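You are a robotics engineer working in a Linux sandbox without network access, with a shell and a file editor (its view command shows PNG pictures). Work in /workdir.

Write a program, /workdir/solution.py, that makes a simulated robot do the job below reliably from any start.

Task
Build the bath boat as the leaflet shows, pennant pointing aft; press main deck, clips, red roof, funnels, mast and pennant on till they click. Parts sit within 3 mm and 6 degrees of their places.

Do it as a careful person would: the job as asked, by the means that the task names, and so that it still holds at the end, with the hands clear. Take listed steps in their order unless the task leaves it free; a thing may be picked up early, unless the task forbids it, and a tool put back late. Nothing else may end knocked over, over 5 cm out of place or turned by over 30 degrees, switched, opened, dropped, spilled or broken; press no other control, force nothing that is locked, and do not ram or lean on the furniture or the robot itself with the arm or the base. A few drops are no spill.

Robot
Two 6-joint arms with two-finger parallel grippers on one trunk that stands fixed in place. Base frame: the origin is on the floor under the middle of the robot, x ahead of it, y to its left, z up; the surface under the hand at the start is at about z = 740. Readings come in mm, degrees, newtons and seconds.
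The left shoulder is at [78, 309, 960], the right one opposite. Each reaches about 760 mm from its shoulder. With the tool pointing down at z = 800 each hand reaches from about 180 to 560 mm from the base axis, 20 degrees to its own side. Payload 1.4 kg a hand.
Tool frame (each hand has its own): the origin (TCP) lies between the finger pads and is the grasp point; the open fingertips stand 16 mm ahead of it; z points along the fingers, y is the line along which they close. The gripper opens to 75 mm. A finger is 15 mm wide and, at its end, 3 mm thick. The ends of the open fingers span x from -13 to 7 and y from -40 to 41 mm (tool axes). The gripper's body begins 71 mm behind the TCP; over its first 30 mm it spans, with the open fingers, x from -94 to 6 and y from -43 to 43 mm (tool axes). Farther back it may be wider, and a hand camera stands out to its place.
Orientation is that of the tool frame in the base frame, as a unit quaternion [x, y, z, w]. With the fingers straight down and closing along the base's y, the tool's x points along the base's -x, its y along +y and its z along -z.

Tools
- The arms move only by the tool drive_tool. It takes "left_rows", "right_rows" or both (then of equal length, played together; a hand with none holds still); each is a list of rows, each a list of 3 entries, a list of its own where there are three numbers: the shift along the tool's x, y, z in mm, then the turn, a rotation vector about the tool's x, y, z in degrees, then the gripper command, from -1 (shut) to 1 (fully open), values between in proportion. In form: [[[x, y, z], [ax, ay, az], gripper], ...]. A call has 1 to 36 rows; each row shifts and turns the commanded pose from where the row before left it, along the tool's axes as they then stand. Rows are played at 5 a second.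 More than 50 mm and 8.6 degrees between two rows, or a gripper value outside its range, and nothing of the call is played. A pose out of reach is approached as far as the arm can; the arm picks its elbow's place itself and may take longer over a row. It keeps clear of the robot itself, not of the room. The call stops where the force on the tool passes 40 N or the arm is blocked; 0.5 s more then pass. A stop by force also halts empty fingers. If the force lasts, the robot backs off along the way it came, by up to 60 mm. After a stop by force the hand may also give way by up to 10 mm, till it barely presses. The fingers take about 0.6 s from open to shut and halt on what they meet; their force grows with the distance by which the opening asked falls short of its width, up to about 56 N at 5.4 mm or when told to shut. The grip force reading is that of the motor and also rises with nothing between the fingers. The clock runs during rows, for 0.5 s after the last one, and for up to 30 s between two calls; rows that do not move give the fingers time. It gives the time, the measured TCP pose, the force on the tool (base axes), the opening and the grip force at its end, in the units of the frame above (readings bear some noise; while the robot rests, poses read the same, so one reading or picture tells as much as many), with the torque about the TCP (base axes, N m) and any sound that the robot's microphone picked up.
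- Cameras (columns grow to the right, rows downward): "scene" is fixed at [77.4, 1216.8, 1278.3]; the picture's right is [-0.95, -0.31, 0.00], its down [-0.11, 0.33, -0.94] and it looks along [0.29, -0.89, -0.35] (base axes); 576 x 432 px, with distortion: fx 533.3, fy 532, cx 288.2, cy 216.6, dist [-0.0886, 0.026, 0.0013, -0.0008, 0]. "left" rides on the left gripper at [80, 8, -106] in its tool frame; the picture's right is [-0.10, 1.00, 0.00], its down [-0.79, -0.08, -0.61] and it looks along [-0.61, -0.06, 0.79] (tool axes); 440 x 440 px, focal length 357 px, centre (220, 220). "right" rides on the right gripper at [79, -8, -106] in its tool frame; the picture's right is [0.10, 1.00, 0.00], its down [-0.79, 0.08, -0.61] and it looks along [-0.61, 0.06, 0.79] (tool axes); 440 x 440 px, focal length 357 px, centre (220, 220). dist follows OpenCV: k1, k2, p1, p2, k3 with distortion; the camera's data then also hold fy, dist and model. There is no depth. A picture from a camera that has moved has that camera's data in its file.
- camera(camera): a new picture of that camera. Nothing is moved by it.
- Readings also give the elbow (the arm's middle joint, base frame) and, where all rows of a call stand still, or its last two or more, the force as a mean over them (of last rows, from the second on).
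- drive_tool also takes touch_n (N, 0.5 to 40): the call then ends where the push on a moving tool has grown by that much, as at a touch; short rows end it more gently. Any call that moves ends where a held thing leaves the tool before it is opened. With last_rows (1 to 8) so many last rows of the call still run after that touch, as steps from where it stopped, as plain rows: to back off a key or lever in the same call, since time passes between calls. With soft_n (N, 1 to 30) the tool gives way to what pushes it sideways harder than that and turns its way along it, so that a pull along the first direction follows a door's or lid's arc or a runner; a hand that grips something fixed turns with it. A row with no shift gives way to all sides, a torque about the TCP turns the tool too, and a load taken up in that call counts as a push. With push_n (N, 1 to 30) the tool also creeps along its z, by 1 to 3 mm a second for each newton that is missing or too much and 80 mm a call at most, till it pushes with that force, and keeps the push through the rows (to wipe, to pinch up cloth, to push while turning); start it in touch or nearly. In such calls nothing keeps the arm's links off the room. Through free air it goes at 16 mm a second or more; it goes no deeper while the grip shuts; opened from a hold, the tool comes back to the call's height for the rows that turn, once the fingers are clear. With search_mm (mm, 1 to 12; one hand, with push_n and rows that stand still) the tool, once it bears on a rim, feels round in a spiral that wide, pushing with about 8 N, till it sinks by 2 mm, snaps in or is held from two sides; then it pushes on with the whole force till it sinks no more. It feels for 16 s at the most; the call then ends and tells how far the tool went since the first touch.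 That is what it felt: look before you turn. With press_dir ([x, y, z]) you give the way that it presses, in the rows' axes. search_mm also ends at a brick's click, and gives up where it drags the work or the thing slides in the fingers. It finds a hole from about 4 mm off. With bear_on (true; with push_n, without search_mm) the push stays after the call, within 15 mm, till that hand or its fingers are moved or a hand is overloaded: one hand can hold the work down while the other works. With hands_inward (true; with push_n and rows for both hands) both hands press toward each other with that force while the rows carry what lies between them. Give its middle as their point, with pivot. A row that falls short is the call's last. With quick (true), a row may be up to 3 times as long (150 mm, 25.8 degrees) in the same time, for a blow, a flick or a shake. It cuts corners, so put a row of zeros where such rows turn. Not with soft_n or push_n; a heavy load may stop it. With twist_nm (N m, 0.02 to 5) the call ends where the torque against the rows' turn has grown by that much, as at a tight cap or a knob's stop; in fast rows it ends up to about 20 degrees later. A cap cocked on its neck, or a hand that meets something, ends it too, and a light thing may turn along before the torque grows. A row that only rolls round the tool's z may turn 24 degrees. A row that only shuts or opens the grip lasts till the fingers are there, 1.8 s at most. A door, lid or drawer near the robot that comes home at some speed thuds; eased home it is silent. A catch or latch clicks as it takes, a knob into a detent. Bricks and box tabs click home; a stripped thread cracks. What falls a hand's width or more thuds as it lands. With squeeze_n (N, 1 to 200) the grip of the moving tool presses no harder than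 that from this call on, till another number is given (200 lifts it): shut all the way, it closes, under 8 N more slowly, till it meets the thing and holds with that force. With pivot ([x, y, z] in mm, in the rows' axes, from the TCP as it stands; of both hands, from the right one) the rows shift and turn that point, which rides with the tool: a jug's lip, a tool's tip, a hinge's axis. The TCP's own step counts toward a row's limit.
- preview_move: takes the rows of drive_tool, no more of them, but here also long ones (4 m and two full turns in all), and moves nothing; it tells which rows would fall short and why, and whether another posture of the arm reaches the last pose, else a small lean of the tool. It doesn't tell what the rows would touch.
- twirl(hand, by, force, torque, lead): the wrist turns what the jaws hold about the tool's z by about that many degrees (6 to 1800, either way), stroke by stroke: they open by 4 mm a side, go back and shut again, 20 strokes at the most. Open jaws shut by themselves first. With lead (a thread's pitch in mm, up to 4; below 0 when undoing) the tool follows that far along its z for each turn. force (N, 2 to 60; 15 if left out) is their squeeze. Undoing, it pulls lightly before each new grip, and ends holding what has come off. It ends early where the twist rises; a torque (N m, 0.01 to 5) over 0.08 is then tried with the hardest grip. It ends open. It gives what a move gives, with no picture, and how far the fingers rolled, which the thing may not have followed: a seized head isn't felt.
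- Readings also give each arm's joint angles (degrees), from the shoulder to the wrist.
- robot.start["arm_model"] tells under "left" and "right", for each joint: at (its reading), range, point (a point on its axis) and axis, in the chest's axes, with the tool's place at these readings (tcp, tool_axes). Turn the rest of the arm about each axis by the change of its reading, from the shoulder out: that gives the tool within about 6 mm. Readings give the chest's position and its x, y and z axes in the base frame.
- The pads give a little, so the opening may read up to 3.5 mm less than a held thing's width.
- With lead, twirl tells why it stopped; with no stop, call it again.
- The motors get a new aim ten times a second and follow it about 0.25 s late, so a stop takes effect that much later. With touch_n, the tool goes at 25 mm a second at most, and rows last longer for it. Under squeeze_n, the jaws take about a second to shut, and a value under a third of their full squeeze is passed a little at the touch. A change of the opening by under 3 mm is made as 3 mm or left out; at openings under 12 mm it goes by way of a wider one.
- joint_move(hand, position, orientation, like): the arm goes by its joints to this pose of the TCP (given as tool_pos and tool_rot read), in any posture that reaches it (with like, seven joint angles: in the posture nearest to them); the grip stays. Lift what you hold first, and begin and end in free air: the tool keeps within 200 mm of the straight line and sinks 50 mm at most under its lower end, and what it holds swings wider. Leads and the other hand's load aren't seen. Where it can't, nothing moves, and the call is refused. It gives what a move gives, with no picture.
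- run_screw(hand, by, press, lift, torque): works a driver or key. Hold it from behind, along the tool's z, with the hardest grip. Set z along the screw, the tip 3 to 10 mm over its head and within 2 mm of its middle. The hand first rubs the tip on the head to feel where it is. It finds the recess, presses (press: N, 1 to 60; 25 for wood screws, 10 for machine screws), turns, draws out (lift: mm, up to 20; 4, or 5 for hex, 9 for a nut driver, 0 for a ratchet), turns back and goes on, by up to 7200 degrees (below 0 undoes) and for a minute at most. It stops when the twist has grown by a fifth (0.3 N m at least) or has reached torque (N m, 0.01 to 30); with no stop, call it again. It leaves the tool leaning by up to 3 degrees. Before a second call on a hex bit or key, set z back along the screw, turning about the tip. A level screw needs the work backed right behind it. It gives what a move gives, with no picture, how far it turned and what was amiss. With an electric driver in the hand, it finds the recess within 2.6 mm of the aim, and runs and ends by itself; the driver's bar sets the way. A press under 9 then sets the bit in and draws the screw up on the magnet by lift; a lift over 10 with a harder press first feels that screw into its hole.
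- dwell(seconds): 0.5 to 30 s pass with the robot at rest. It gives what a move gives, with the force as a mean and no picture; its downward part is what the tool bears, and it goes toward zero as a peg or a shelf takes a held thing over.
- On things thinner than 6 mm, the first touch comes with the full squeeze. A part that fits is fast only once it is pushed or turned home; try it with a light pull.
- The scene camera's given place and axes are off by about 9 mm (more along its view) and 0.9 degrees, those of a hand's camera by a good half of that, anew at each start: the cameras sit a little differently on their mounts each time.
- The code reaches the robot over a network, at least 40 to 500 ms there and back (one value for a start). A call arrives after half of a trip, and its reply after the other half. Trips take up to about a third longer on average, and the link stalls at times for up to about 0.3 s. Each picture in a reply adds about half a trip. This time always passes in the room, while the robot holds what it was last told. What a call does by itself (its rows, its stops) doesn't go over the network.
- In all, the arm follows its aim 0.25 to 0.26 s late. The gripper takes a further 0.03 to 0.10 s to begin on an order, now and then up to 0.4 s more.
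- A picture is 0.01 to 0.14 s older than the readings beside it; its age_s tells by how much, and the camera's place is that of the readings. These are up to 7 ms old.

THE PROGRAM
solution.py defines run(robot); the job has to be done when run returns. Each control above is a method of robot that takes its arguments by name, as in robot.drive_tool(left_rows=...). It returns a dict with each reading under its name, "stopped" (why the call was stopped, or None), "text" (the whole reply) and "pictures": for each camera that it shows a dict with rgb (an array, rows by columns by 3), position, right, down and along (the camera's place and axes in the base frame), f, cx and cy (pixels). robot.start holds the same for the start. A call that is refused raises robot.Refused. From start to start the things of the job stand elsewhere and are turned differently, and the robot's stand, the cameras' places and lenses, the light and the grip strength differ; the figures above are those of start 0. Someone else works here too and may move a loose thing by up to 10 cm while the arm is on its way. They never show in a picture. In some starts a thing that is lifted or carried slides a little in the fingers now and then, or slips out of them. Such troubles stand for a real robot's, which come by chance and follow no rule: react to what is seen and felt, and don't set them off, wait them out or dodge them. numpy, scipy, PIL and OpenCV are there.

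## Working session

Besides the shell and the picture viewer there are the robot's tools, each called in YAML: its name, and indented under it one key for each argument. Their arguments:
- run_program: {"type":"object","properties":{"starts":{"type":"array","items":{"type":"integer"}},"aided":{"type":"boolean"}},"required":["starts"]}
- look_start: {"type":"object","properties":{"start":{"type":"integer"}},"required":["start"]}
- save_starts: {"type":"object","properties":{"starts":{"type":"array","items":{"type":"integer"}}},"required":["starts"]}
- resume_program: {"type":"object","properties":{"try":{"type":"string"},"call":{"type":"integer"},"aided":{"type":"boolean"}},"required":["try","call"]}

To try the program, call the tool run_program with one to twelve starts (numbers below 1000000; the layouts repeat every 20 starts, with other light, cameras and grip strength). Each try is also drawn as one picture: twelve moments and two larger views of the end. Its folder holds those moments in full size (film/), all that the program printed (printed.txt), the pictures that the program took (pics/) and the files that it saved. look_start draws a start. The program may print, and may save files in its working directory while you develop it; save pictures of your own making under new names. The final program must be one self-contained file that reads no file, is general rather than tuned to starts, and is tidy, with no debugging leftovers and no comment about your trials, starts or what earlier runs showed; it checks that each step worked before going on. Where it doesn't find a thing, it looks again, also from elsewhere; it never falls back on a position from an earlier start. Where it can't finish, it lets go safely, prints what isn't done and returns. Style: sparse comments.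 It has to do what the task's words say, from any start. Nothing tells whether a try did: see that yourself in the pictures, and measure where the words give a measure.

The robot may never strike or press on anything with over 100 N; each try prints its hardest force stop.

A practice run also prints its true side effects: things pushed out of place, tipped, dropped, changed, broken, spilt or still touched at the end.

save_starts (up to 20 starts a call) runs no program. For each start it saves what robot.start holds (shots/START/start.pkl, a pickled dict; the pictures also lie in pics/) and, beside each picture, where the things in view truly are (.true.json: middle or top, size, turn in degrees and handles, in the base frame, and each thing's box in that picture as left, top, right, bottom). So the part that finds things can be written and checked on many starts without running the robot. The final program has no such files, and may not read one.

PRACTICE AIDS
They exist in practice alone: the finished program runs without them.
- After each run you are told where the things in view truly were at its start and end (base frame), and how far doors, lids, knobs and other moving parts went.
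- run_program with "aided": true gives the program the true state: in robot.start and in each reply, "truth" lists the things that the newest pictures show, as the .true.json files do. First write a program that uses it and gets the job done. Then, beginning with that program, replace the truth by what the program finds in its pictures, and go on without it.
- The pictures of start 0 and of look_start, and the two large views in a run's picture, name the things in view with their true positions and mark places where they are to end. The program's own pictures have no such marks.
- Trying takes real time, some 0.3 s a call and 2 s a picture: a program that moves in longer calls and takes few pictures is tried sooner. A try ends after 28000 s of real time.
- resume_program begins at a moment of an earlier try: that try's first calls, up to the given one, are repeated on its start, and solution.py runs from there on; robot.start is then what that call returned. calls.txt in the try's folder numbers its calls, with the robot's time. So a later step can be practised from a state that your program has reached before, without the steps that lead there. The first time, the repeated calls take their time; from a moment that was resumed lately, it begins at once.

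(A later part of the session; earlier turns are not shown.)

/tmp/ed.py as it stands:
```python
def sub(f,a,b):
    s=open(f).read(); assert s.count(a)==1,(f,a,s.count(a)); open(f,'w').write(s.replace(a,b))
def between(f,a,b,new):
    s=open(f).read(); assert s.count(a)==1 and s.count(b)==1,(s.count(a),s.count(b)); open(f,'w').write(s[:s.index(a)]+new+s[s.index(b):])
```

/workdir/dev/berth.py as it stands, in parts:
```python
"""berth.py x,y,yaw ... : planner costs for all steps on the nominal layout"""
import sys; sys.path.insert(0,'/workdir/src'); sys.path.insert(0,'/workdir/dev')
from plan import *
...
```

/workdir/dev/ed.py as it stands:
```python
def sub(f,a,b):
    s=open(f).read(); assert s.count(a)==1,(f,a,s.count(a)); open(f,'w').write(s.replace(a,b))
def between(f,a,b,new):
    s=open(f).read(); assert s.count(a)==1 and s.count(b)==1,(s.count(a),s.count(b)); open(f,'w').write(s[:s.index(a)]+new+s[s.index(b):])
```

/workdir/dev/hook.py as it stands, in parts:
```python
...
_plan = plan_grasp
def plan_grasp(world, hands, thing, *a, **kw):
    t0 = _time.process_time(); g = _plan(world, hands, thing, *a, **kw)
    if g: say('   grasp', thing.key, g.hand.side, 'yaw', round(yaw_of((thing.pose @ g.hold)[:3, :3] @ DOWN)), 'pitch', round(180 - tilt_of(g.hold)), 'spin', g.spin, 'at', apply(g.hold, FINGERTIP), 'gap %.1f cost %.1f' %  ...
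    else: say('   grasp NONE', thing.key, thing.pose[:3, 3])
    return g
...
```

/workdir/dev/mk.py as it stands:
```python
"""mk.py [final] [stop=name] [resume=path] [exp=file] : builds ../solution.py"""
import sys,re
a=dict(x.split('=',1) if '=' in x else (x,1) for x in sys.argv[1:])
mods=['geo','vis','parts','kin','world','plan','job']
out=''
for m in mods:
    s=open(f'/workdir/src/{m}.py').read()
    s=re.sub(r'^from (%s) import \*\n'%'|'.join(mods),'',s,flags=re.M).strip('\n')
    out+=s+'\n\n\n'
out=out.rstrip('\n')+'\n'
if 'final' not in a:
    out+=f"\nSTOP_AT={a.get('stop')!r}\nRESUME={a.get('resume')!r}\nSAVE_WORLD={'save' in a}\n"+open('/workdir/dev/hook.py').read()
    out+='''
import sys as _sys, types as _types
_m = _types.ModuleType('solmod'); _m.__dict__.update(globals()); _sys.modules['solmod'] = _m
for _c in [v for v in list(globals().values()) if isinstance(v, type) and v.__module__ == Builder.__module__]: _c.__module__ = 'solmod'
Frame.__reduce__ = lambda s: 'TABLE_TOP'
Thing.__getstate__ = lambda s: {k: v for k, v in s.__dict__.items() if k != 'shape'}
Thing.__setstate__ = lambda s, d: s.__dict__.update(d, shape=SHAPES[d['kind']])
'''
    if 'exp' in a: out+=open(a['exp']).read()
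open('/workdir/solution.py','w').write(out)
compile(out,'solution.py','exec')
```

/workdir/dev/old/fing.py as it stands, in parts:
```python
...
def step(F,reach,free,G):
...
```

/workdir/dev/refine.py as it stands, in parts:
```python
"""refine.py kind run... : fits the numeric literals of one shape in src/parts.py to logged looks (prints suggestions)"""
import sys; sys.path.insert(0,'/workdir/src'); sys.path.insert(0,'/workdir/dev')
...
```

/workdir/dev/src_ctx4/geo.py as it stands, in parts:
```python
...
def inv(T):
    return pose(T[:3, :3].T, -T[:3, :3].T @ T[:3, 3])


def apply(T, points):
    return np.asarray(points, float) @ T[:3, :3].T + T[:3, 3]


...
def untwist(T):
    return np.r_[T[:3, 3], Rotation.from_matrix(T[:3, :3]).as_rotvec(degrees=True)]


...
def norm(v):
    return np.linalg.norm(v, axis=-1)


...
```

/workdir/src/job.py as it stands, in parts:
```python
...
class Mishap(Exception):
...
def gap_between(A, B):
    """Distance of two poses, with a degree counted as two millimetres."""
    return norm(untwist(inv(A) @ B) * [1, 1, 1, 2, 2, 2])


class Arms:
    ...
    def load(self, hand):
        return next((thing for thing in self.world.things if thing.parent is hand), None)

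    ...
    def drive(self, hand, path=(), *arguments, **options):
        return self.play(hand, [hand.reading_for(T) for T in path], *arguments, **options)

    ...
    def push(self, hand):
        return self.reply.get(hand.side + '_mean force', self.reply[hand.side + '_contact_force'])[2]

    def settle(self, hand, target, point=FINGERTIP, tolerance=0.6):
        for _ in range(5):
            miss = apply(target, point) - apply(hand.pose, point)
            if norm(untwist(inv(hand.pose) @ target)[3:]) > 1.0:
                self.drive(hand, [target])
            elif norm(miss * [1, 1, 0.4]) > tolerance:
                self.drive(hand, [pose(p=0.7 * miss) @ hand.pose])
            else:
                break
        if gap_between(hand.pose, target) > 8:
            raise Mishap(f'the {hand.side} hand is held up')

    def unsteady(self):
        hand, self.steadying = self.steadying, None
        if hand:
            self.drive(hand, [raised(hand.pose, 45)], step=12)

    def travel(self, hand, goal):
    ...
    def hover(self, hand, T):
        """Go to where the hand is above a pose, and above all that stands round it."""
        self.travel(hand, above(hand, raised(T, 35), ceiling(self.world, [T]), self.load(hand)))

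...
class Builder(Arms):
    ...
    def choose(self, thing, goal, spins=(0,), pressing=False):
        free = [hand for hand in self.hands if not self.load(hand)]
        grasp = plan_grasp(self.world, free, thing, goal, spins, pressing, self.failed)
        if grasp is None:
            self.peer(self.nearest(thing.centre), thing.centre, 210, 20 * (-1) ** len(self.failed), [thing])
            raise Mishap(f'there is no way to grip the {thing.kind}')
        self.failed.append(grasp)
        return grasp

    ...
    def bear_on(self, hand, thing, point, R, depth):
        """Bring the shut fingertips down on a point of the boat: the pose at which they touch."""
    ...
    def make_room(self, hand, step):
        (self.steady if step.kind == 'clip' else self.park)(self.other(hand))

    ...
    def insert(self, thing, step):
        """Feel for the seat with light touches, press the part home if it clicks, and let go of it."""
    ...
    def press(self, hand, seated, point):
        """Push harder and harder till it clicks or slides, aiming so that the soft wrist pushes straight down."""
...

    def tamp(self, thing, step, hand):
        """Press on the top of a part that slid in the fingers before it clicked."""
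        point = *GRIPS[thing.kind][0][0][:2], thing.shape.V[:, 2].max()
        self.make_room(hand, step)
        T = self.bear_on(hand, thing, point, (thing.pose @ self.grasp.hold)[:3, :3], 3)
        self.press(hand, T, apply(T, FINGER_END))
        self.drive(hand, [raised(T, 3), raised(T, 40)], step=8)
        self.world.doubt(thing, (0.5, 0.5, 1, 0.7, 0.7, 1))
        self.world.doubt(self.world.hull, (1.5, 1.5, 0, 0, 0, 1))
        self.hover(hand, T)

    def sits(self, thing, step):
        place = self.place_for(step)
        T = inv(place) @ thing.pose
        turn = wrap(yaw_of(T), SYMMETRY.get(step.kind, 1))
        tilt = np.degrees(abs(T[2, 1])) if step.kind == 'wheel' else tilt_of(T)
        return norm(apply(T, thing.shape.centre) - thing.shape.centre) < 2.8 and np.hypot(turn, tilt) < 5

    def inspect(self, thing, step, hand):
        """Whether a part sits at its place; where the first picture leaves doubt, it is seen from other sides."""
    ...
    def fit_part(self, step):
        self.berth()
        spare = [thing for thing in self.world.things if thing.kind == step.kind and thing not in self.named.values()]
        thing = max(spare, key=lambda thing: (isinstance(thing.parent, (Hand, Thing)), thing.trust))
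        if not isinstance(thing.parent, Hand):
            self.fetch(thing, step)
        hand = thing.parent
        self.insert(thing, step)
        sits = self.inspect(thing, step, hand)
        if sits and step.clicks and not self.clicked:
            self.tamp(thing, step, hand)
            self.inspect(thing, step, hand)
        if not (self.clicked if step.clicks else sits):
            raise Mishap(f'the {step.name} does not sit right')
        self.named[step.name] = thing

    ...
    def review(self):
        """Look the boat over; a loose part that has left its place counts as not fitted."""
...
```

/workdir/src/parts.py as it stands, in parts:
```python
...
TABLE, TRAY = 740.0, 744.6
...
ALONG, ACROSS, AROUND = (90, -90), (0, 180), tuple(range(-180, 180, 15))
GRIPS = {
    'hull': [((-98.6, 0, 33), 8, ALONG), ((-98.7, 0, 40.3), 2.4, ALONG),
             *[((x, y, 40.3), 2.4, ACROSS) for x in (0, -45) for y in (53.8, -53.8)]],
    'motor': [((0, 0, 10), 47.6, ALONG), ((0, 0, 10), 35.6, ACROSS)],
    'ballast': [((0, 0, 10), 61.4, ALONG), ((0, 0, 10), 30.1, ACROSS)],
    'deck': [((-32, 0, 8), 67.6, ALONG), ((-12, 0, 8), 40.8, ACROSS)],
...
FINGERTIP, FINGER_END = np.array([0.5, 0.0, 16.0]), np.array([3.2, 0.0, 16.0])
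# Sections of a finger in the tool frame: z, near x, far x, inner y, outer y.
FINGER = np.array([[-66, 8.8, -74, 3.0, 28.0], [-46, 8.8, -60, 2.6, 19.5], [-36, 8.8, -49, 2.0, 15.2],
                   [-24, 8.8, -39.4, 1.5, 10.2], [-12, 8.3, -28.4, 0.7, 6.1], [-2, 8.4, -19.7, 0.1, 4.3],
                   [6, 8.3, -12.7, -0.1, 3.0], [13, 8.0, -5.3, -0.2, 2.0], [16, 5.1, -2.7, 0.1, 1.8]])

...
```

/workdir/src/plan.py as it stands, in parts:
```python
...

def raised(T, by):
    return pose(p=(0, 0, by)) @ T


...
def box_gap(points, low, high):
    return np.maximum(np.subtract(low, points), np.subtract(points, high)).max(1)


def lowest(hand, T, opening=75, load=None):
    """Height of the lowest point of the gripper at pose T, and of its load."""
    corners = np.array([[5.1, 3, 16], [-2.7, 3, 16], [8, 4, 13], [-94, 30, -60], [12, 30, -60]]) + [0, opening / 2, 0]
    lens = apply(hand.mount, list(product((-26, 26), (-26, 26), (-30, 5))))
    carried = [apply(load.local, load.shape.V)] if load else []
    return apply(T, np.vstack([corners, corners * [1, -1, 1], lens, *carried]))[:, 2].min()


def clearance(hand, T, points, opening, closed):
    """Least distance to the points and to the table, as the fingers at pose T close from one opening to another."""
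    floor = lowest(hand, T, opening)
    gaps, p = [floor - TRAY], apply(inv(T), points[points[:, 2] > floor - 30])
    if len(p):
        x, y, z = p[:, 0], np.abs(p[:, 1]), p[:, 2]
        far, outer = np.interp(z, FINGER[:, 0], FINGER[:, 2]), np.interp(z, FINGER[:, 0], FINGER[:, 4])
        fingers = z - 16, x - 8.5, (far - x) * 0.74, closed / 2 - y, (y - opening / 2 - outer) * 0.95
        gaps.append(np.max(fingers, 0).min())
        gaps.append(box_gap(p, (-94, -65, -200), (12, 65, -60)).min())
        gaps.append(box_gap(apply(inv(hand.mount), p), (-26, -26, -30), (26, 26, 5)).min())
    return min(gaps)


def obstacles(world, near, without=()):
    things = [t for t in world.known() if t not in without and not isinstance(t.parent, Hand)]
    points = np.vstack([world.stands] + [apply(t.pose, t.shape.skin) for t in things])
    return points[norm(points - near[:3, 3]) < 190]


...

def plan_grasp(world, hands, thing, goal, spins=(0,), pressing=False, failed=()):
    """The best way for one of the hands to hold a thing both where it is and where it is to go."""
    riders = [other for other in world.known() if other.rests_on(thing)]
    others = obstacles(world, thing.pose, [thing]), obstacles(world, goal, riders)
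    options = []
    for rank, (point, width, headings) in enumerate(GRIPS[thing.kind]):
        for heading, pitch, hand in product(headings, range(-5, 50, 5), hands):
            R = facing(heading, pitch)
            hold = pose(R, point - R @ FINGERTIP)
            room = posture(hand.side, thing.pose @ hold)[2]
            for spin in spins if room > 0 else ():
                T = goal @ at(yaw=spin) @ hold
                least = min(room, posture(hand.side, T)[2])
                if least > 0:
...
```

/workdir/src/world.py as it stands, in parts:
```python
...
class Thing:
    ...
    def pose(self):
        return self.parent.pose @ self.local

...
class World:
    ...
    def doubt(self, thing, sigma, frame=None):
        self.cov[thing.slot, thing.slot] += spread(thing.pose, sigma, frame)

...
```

View /tmp/m.png

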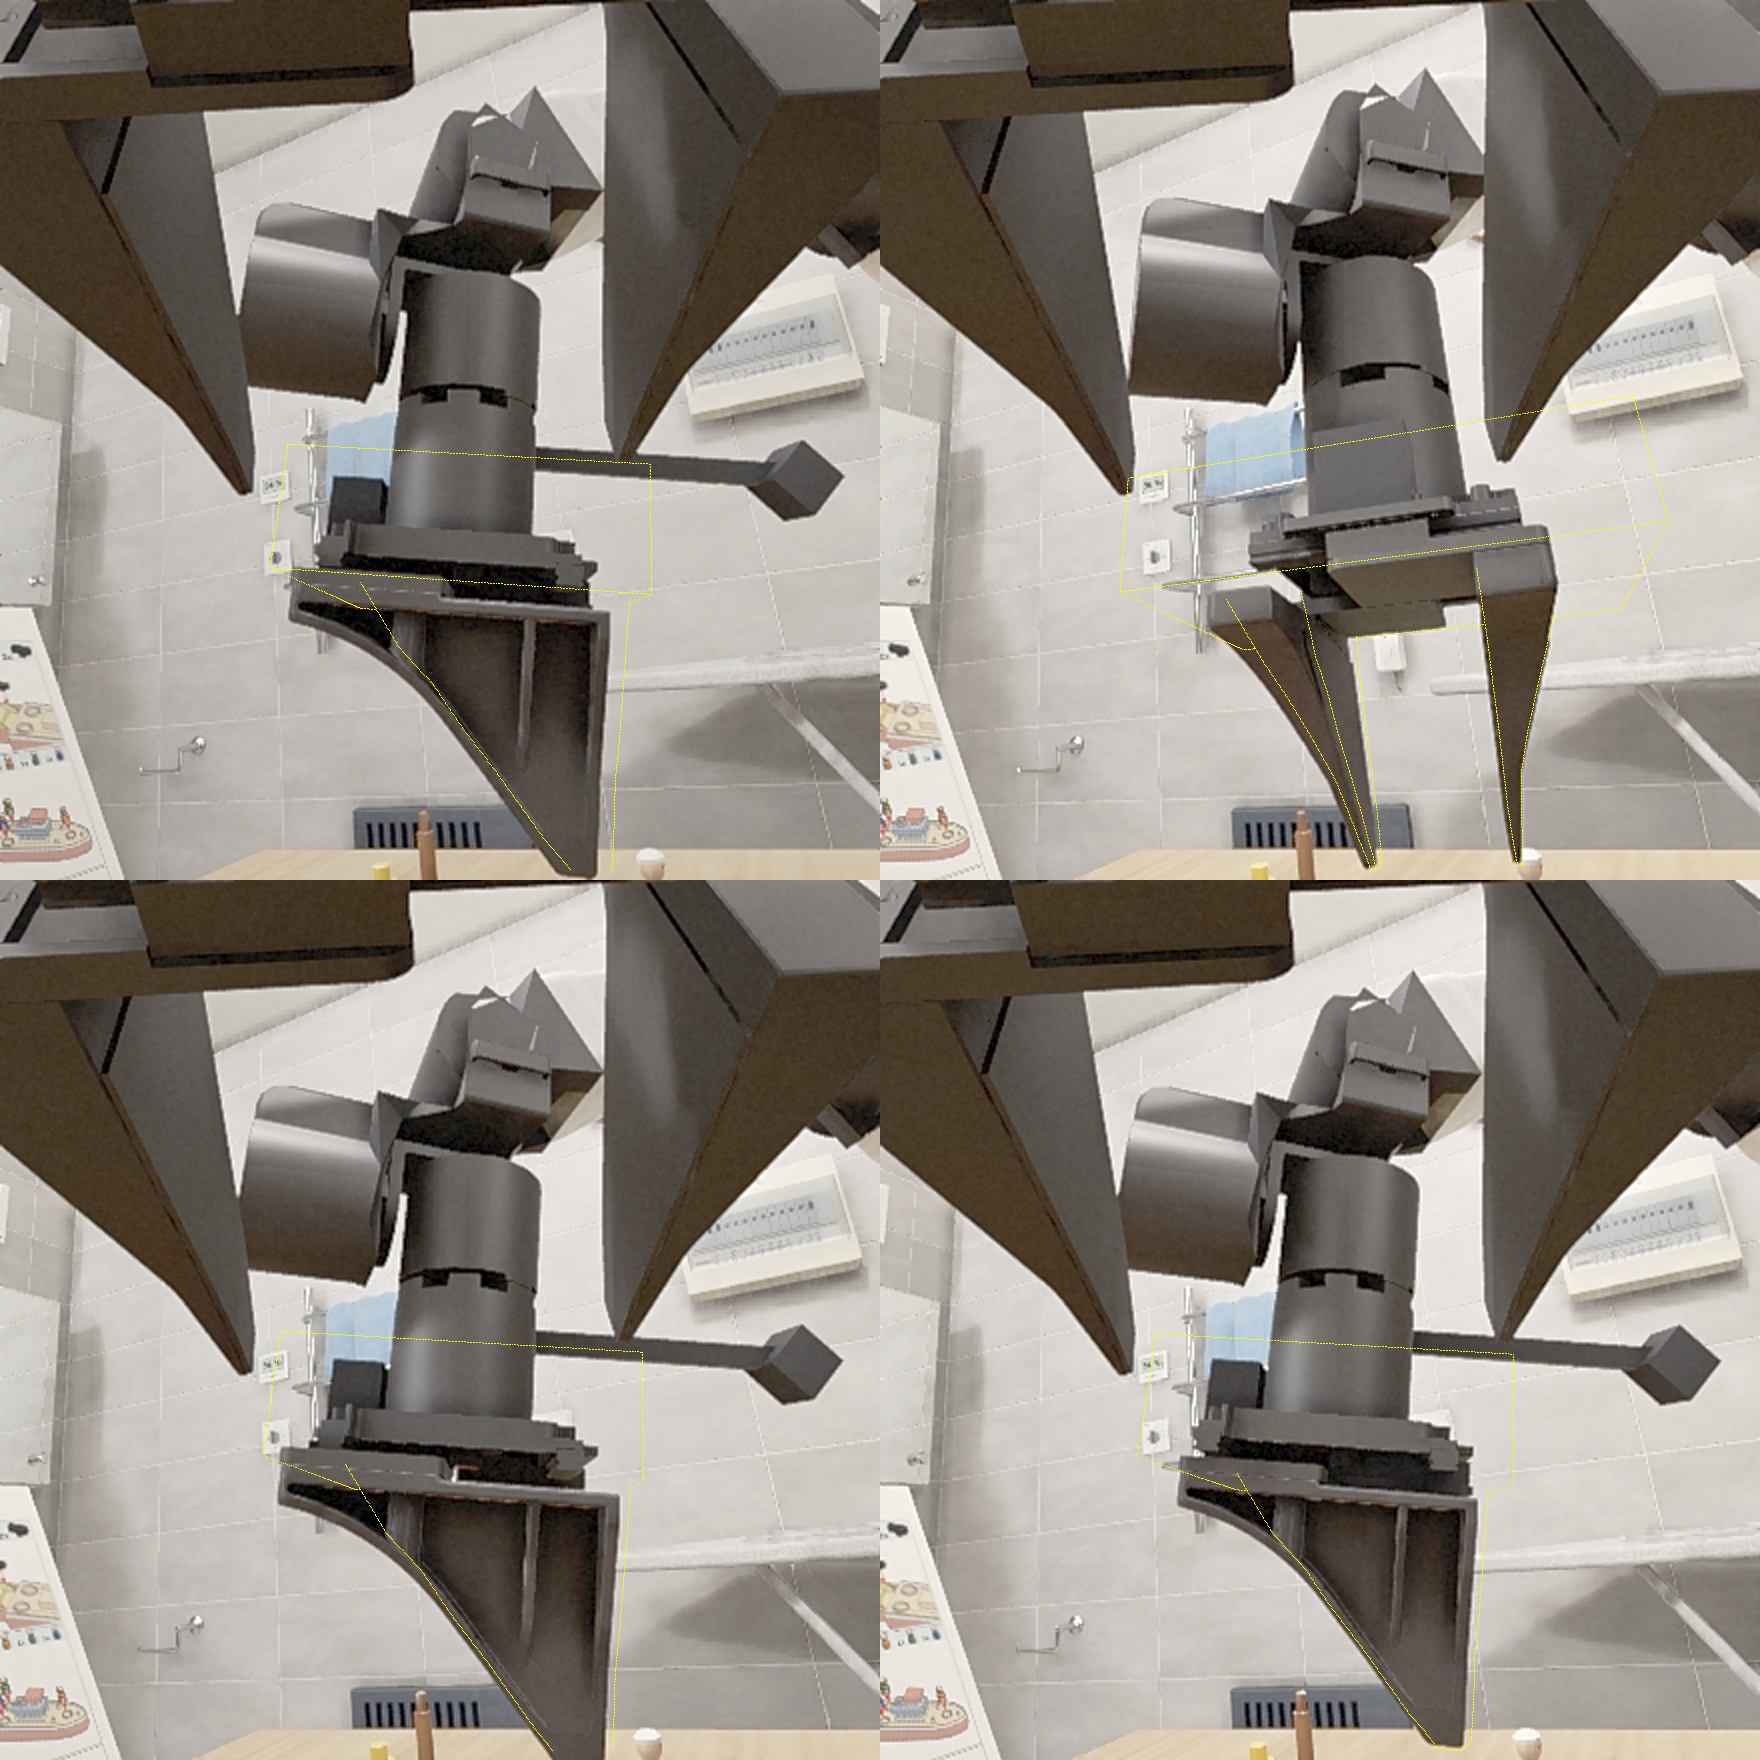

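```bash
cd /workdir; export OMP_NUM_THREADS=1 OPENBLAS_NUM_THREADS=1; cat dev/berth.py; python3 dev/berth.py 355,45,-90 v > /tmp/b0.txt; python3 - <<'E'
import sys; sys.path.insert(0,'/workdir/dev')
from ed import *
J='src/job.py'; P='src/plan.py'
sub('src/parts.py',"""FINGER = np.array([[-66, 8.8, -74, 3.0, 28.0], [-46, 8.8, -60, 2.6, 19.5], [-36, 8.8, -49, 2.0, 15.2],
                   [-24, 8.8, -39.4, 1.5, 10.2], [-12, 8.3, -28.4, 0.7, 6.1], [-2, 8.4, -19.7, 0.1, 4.3],
                   [6, 8.3, -12.7, -0.1, 3.0], [13, 8.0, -5.3, -0.2, 2.0], [16, 5.1, -2.7, 0.1, 1.8]])""",
"""FINGER = np.array([[-66, 8.8, -92, 3.0, 22.0], [-53, 8.8, -92, 2.8, 22.0], [-46, 8.8, -68, 2.6, 19.5],
                   [-36, 8.8, -49, 2.0, 15.2], [-24, 8.8, -39.4, 1.5, 10.2], [-12, 8.3, -28.4, 0.7, 6.1],
                   [-2, 8.4, -19.7, 0.1, 4.3], [6, 8.3, -12.7, -0.1, 3.0], [13, 8.0, -5.3, -0.2, 2.0],
                   [16, 5.1, -2.7, 0.1, 1.8]])""")
between(P,"def lowest(","def obstacles(",'''def lowest(hand, T, opening=75, load=None):
    """Height of the lowest point of the gripper at pose T, and of its load."""
    corners = np.array([[5.1, 3, 16], [-2.7, 3, 16], [8, 4, 13], [-94, 24, -52], [10, 24, -54]]) + [0, opening / 2, 0]
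    lens = apply(hand.mount, list(product(*LENS.T)))
    carried = [apply(load.local, load.shape.V)] if load else []
    return apply(T, np.vstack([corners, corners * [1, -1, 1], lens, *carried]))[:, 2].min()


def clearance(hand, T, points, opening, closed):
    """Least distance to the points and to the table, as the fingers at pose T close from one opening to another.

    What is far from the fingertips is known less well and counts as nearer."""
    floor = lowest(hand, T, opening)
    p = apply(inv(T), points[points[:, 2] > floor - 30])
    x, y, z = p[:, 0], np.abs(p[:, 1]), p[:, 2]
    far, outer = np.interp(z, FINGER[:, 0], FINGER[:, 2]), np.interp(z, FINGER[:, 0], FINGER[:, 4])
    slant = np.interp(z, (-46, -30), (0.4, 0.74))
    fingers = np.max([z - 16, x - 8.5, (far - x) * slant, closed / 2 - y, (y - opening / 2 - outer) * 0.95], 0)
    gaps = np.min([fingers, box_gap(p, *PALM), box_gap(apply(inv(hand.mount), p), *LENS)], 0)
    return np.min(gaps - np.clip(0.07 * (norm(p - FINGERTIP) - 40), 0, 4), initial=floor - TRAY)


''')
sub(P,"def raised(T, by):","PALM = np.array([[-94, -65, -200], [10, 65, -54]])\nLENS = np.array([[-22, -22, -28], [22, 22, 4]])\n\n\ndef raised(T, by):")
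sub(P,"def plan_grasp(world, hands, thing, goal, spins=(0,), pressing=False, failed=()):","def plan_grasp(world, hands, thing, grips, goal, spins=(0,), pressing=False, failed=()):")
sub(P,"enumerate(GRIPS[thing.kind])","enumerate(grips)")
sub(J,"plan_grasp(self.world, free, thing, goal, spins,","plan_grasp(self.world, free, thing, GRIPS[thing.kind], goal, spins,")
between(J,"    def tamp(self","    def sits(self",'''    def tamp(self, thing, step):
        """Press on the top of a part that slid in the fingers before it clicked."""
        point = *GRIPS[thing.kind][0][0][:2], thing.shape.V[:, 2].max()
        hands = [self.grasp.hand] if step.kind == 'clip' else self.hands
        way = plan_grasp(self.world, hands, thing, [(np.array(point), 0, AROUND)], thing.pose, pressing=True)
        if way is None:
            raise Mishap(f'there is no way to press on the {step.name}')
        hand = way.hand
        self.make_room(hand, step)
        T = self.bear_on(hand, thing, point, (thing.pose @ way.hold)[:3, :3], 3)
        self.press(hand, T, apply(T, FINGER_END))
        self.drive(hand, [raised(T, 3), raised(T, 40)], step=8)
        self.world.doubt(thing, (0.5, 0.5, 1, 0.7, 0.7, 1))
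        self.world.doubt(self.world.hull, (1.5, 1.5, 0, 0, 0, 1))
        self.hover(hand, T)
        self.inspect(thing, step, hand)

''')
sub(J,"""            self.tamp(thing, step, hand)
            self.inspect(thing, step, hand)
""","""            self.tamp(thing, step)
""")
between(J,"    def settle(self","    def unsteady(self",'''    def settle(self, hand, target, point=FINGERTIP, tolerance=0.6):
        """Put right the last millimetres of a move; a hand that meets something on the way backs off."""
        for _ in range(5):
            miss = apply(target, point) - apply(hand.pose, point)
            if self.push(hand) > 8:
                break
            if norm(untwist(inv(hand.pose) @ target)[3:]) > 1.0:
                self.drive(hand, [target])
            elif norm(miss * [1, 1, 0.4]) > tolerance:
                self.drive(hand, [pose(p=0.7 * miss) @ hand.pose])
            else:
                break
        if self.push(hand) > 8 or gap_between(hand.pose, target) > 8:
            self.drive(hand, [raised(hand.pose, 30)], step=10)
            raise Mishap(f'the {hand.side} hand is held up')

''')
sub('dev/hook.py',"def plan_grasp(world, hands, thing, *a, **kw):","def plan_grasp(world, hands, thing, *a, **kw):")
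E
sed -i 's/plan_grasp(W, *\([^,]*\), *t, */plan_grasp(W,\1,t,GRIPS[t.kind],/' dev/berth.py; grep -n plan_grasp dev/berth.py
```

```text
"""berth.py x,y,yaw ... : planner costs for all steps on the nominal layout"""
import sys; sys.path.insert(0,'/workdir/src'); sys.path.insert(0,'/workdir/dev')
from plan import *
from t8 import NOM
import time
np.set_printoptions(precision=0,suppress=True,linewidth=200)
def fresh(H,dx=0,dy=0):
    W=World()
    for h in W.hands.values():
        s=1 if h.side=='left' else -1
        h.mount=pose(Rotation.from_matrix(np.c_[[-.1*s,1,0],[-.79,-.08*s,-.61],[-.61,-.06*s,.79]]).as_matrix(),(80,8*s,-106))
    W.put(W.hull,TABLE_TOP,H,LOOSE); W.hull.trust=1
    for k,x,y in NOM:
        t=next(t for t in W.things if t.kind==k and not t.parent); W.put(t,TABLE_TOP,at(x+dx,y+dy,STAND_HEIGHT.get(k,TRAY),-90),LOOSE); t.trust=1
    return W
def one(a):
    x,y,yaw,dx,dy=a; W=fresh(at(x,y,TABLE,yaw),dx,dy); named={'hull':W.hull}; out=[]
    for st,t in zip(STEPS,W.things[1:]):
        goal=named[st.base].pose@at(*st.place); spins=(0,) if st.kind in SYMMETRY or 'sailor' in st.kind else (0,30,-30,60,-60)
        g=plan_grasp(W,W.hands.values(),t,goal,spins,st.clicks)
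        out.append((st.name,g and (g.cost,g.hand.side[0],round(180-tilt_of(g.hold)),round(yaw_of((goal@at(yaw=g.spin)@g.hold)[:3,:3]@DOWN)),g.spin,g.gap,min(margin(g.hand,T@g.hold) for T in (t.pose,goal@at(yaw=g.spin))),25*give(g.hand.side,goal@at(yaw=g.spin)@g.hold,goal[:3,3])[3:])))
        W.put(t,named[st.base],goal,LOOSE); named[st.name]=t
    return out
if __name__=='__main__':
    from multiprocessing import Pool
    A=[(list(map(float,a.split(',')))+[0,0])[:5] for a in sys.argv[1:] if a!='v']
    for a,out in zip(A,Pool(2).map(one,A)):
        print(a,'total %.1f'%sum(g[0] if g else 20 for _,g in out),' '.join('%s:%s'%(n.replace('starboard ','s').replace('port ','p')[:5],'%.0f'%g[0] if g else 'NONE') for n,g in out))
        if 'v' in sys.argv:
            for n,g in out: print('   %-17s'%n,g and 'cost %.1f %s pitch %d yaw %d spin %d gap %.1f margin %.0f give %s'%g)
20:        g=plan_grasp(W,W.hands.values(),t,GRIPS[t.kind],goal,spins,st.clicks)
```

```bash
cd /workdir; export OMP_NUM_THREADS=1 OPENBLAS_NUM_THREADS=1; python3 dev/berth.py 355,45,-90 v > /tmp/b1.txt; paste <(cut -c1-70 /tmp/b0.txt | tail -20) <(cut -c21-110 /tmp/b1.txt | tail -20); python3 dev/berth.py 380,45,-90,15,15 330,45,-90,-15,-15 355,70,-98,15,-15 355,20,-82,-15,15
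```

```text
   motor             cost 3.7 l pitch 5 yaw 0 spin 0 gap 2.3 margin 53	 cost 3.7 l pitch 5 yaw 0 spin 0 gap 2.3 margin 53 give [-2. -2.  0.]
   ballast           cost 3.9 l pitch 5 yaw 0 spin 0 gap 2.4 margin 46	 cost 3.9 l pitch 5 yaw 0 spin 0 gap 2.4 margin 46 give [-2. -2.  0.]
   deck              cost 5.4 l pitch 25 yaw 0 spin 0 gap 6.1 margin 2	 cost 5.4 l pitch 25 yaw 0 spin 0 gap 6.1 margin 26 give [9. 0. 2.]
   wheel             cost 1.5 l pitch 10 yaw 0 spin 0 gap 15.9 margin 	 cost 1.5 l pitch 10 yaw 0 spin 0 gap 15.9 margin 53 give [ 0. -1.  0.]
   port clip         cost 5.8 l pitch 10 yaw 0 spin 0 gap 1.3 margin 4	 cost 5.8 l pitch 10 yaw 0 spin 0 gap 1.3 margin 41 give [-0. -1.  0.]
   starboard clip    cost 5.6 l pitch 10 yaw 0 spin 0 gap 1.6 margin 2	 cost 5.6 l pitch 10 yaw 0 spin 0 gap 1.6 margin 24 give [ 0. -1.  0.]
   cabin             cost 6.8 l pitch 5 yaw -90 spin 0 gap 2.2 margin 	 cost 6.8 l pitch 5 yaw -90 spin 0 gap 2.2 margin 16 give [-6.  5.  0.]
   sun deck          cost 5.2 r pitch 30 yaw 0 spin 0 gap 3.8 margin 2	 cost 5.2 r pitch 30 yaw 0 spin 0 gap 3.8 margin 27 give [ 9. -4. -1.]
   life ring         cost 5.4 r pitch 15 yaw 30 spin 0 gap 0.6 margin 	 cost 5.8 r pitch 10 yaw -30 spin 0 gap 1.3 margin 22 give [ 0.  1. -0.]
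   wheelhouse        cost 6.1 r pitch 30 yaw 0 spin 0 gap 1.7 margin 3	 cost 6.1 r pitch 30 yaw 0 spin 0 gap 1.7 margin 33 give [ 7. -5.  0.]
   roof              cost 8.3 r pitch 30 yaw 0 spin 0 gap 1.2 margin 3	 cost 8.3 r pitch 30 yaw 0 spin 0 gap 1.2 margin 33 give [ 7. -5.  0.]
   orange sailor     cost 3.4 r pitch 0 yaw -30 spin 0 gap 4.1 margin 	 cost 3.4 r pitch 0 yaw -30 spin 0 gap 4.1 margin 40 give [-2.  5.  0.]
   green sailor      cost 5.2 r pitch 20 yaw 60 spin 0 gap 1.3 margin 	 cost 5.2 r pitch 20 yaw 60 spin 0 gap 1.3 margin 42 give [6. 0. 0.]
   blue sailor       cost 4.5 r pitch 10 yaw 75 spin 0 gap 2.4 margin 	 cost 4.5 r pitch 10 yaw 75 spin 0 gap 2.4 margin 29 give [ 0. -0. -0.]
   mast              cost 2.5 r pitch 15 yaw 0 spin 0 gap 7.2 margin 4	 cost 2.5 r pitch 15 yaw 0 spin 0 gap 7.2 margin 42 give [ 2. -0.  0.]
   port funnel       cost 6.0 r pitch 30 yaw 75 spin 0 gap 4.5 margin 	 cost 6.2 r pitch 30 yaw 75 spin 0 gap 6.9 margin 41 give [9. 4. 0.]
   starboard funnel  cost 4.6 r pitch 20 yaw 60 spin 0 gap 7.3 margin 	 cost 4.6 r pitch 20 yaw 60 spin 0 gap 7.3 margin 38 give [6. 1. 0.]
   pennant           cost 4.2 r pitch 10 yaw 75 spin 0 gap 2.3 margin 	 cost 4.2 r pitch 10 yaw 75 spin 0 gap 2.3 margin 39 give [ 0. -1. -0.]
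   port crown        cost 4.3 r pitch 10 yaw 60 spin 0 gap 2.2 margin 	 cost 4.3 r pitch 10 yaw 60 spin 0 gap 2.2 margin 36 give [ 0. -0. -0.]
   starboard crown   cost 4.1 r pitch 10 yaw 45 spin 0 gap 2.2 margin 	 cost 4.1 r pitch 10 yaw 45 spin 0 gap 2.2 margin 42 give [ 0.  0. -0.]
[380.0, 45.0, -90.0, 15.0, 15.0] total 103.6 motor:4 balla:4 deck:6 wheel:2 pclip:6 sclip:5 cabin:7 sun d:5 life :8 wheel:6 roof:9 orang:3 green:6 blue :5 mast:3 pfunn:7 sfunn:5 penna:4 pcrow:4 scrow:4
[330.0, 45.0, -90.0, -15.0, -15.0] total 93.5 motor:4 balla:4 deck:5 wheel:2 pclip:6 sclip:7 cabin:7 sun d:5 life :6 wheel:6 roof:7 orang:3 green:5 blue :4 mast:2 pfunn:4 sfunn:4 penna:4 pcrow:4 scrow:4
[355.0, 70.0, -98.0, 15.0, -15.0] total 104.3 motor:4 balla:4 deck:6 wheel:2 pclip:6 sclip:5 cabin:6 sun d:5 life :9 wheel:7 roof:9 orang:3 green:6 blue :6 mast:3 pfunn:7 sfunn:5 penna:4 pcrow:4 scrow:4
[355.0, 20.0, -82.0, -15.0, 15.0] total 93.6 motor:4 balla:4 deck:5 wheel:2 pclip:6 sclip:7 cabin:7 sun d:5 life :5 wheel:6 roof:7 orang:3 green:5 blue :4 mast:2 pfunn:5 sfunn:4 penna:4 pcrow:4 scrow:4
```

```bash
cd /workdir; python3 dev/mk.py
```

```text
(no output)
```

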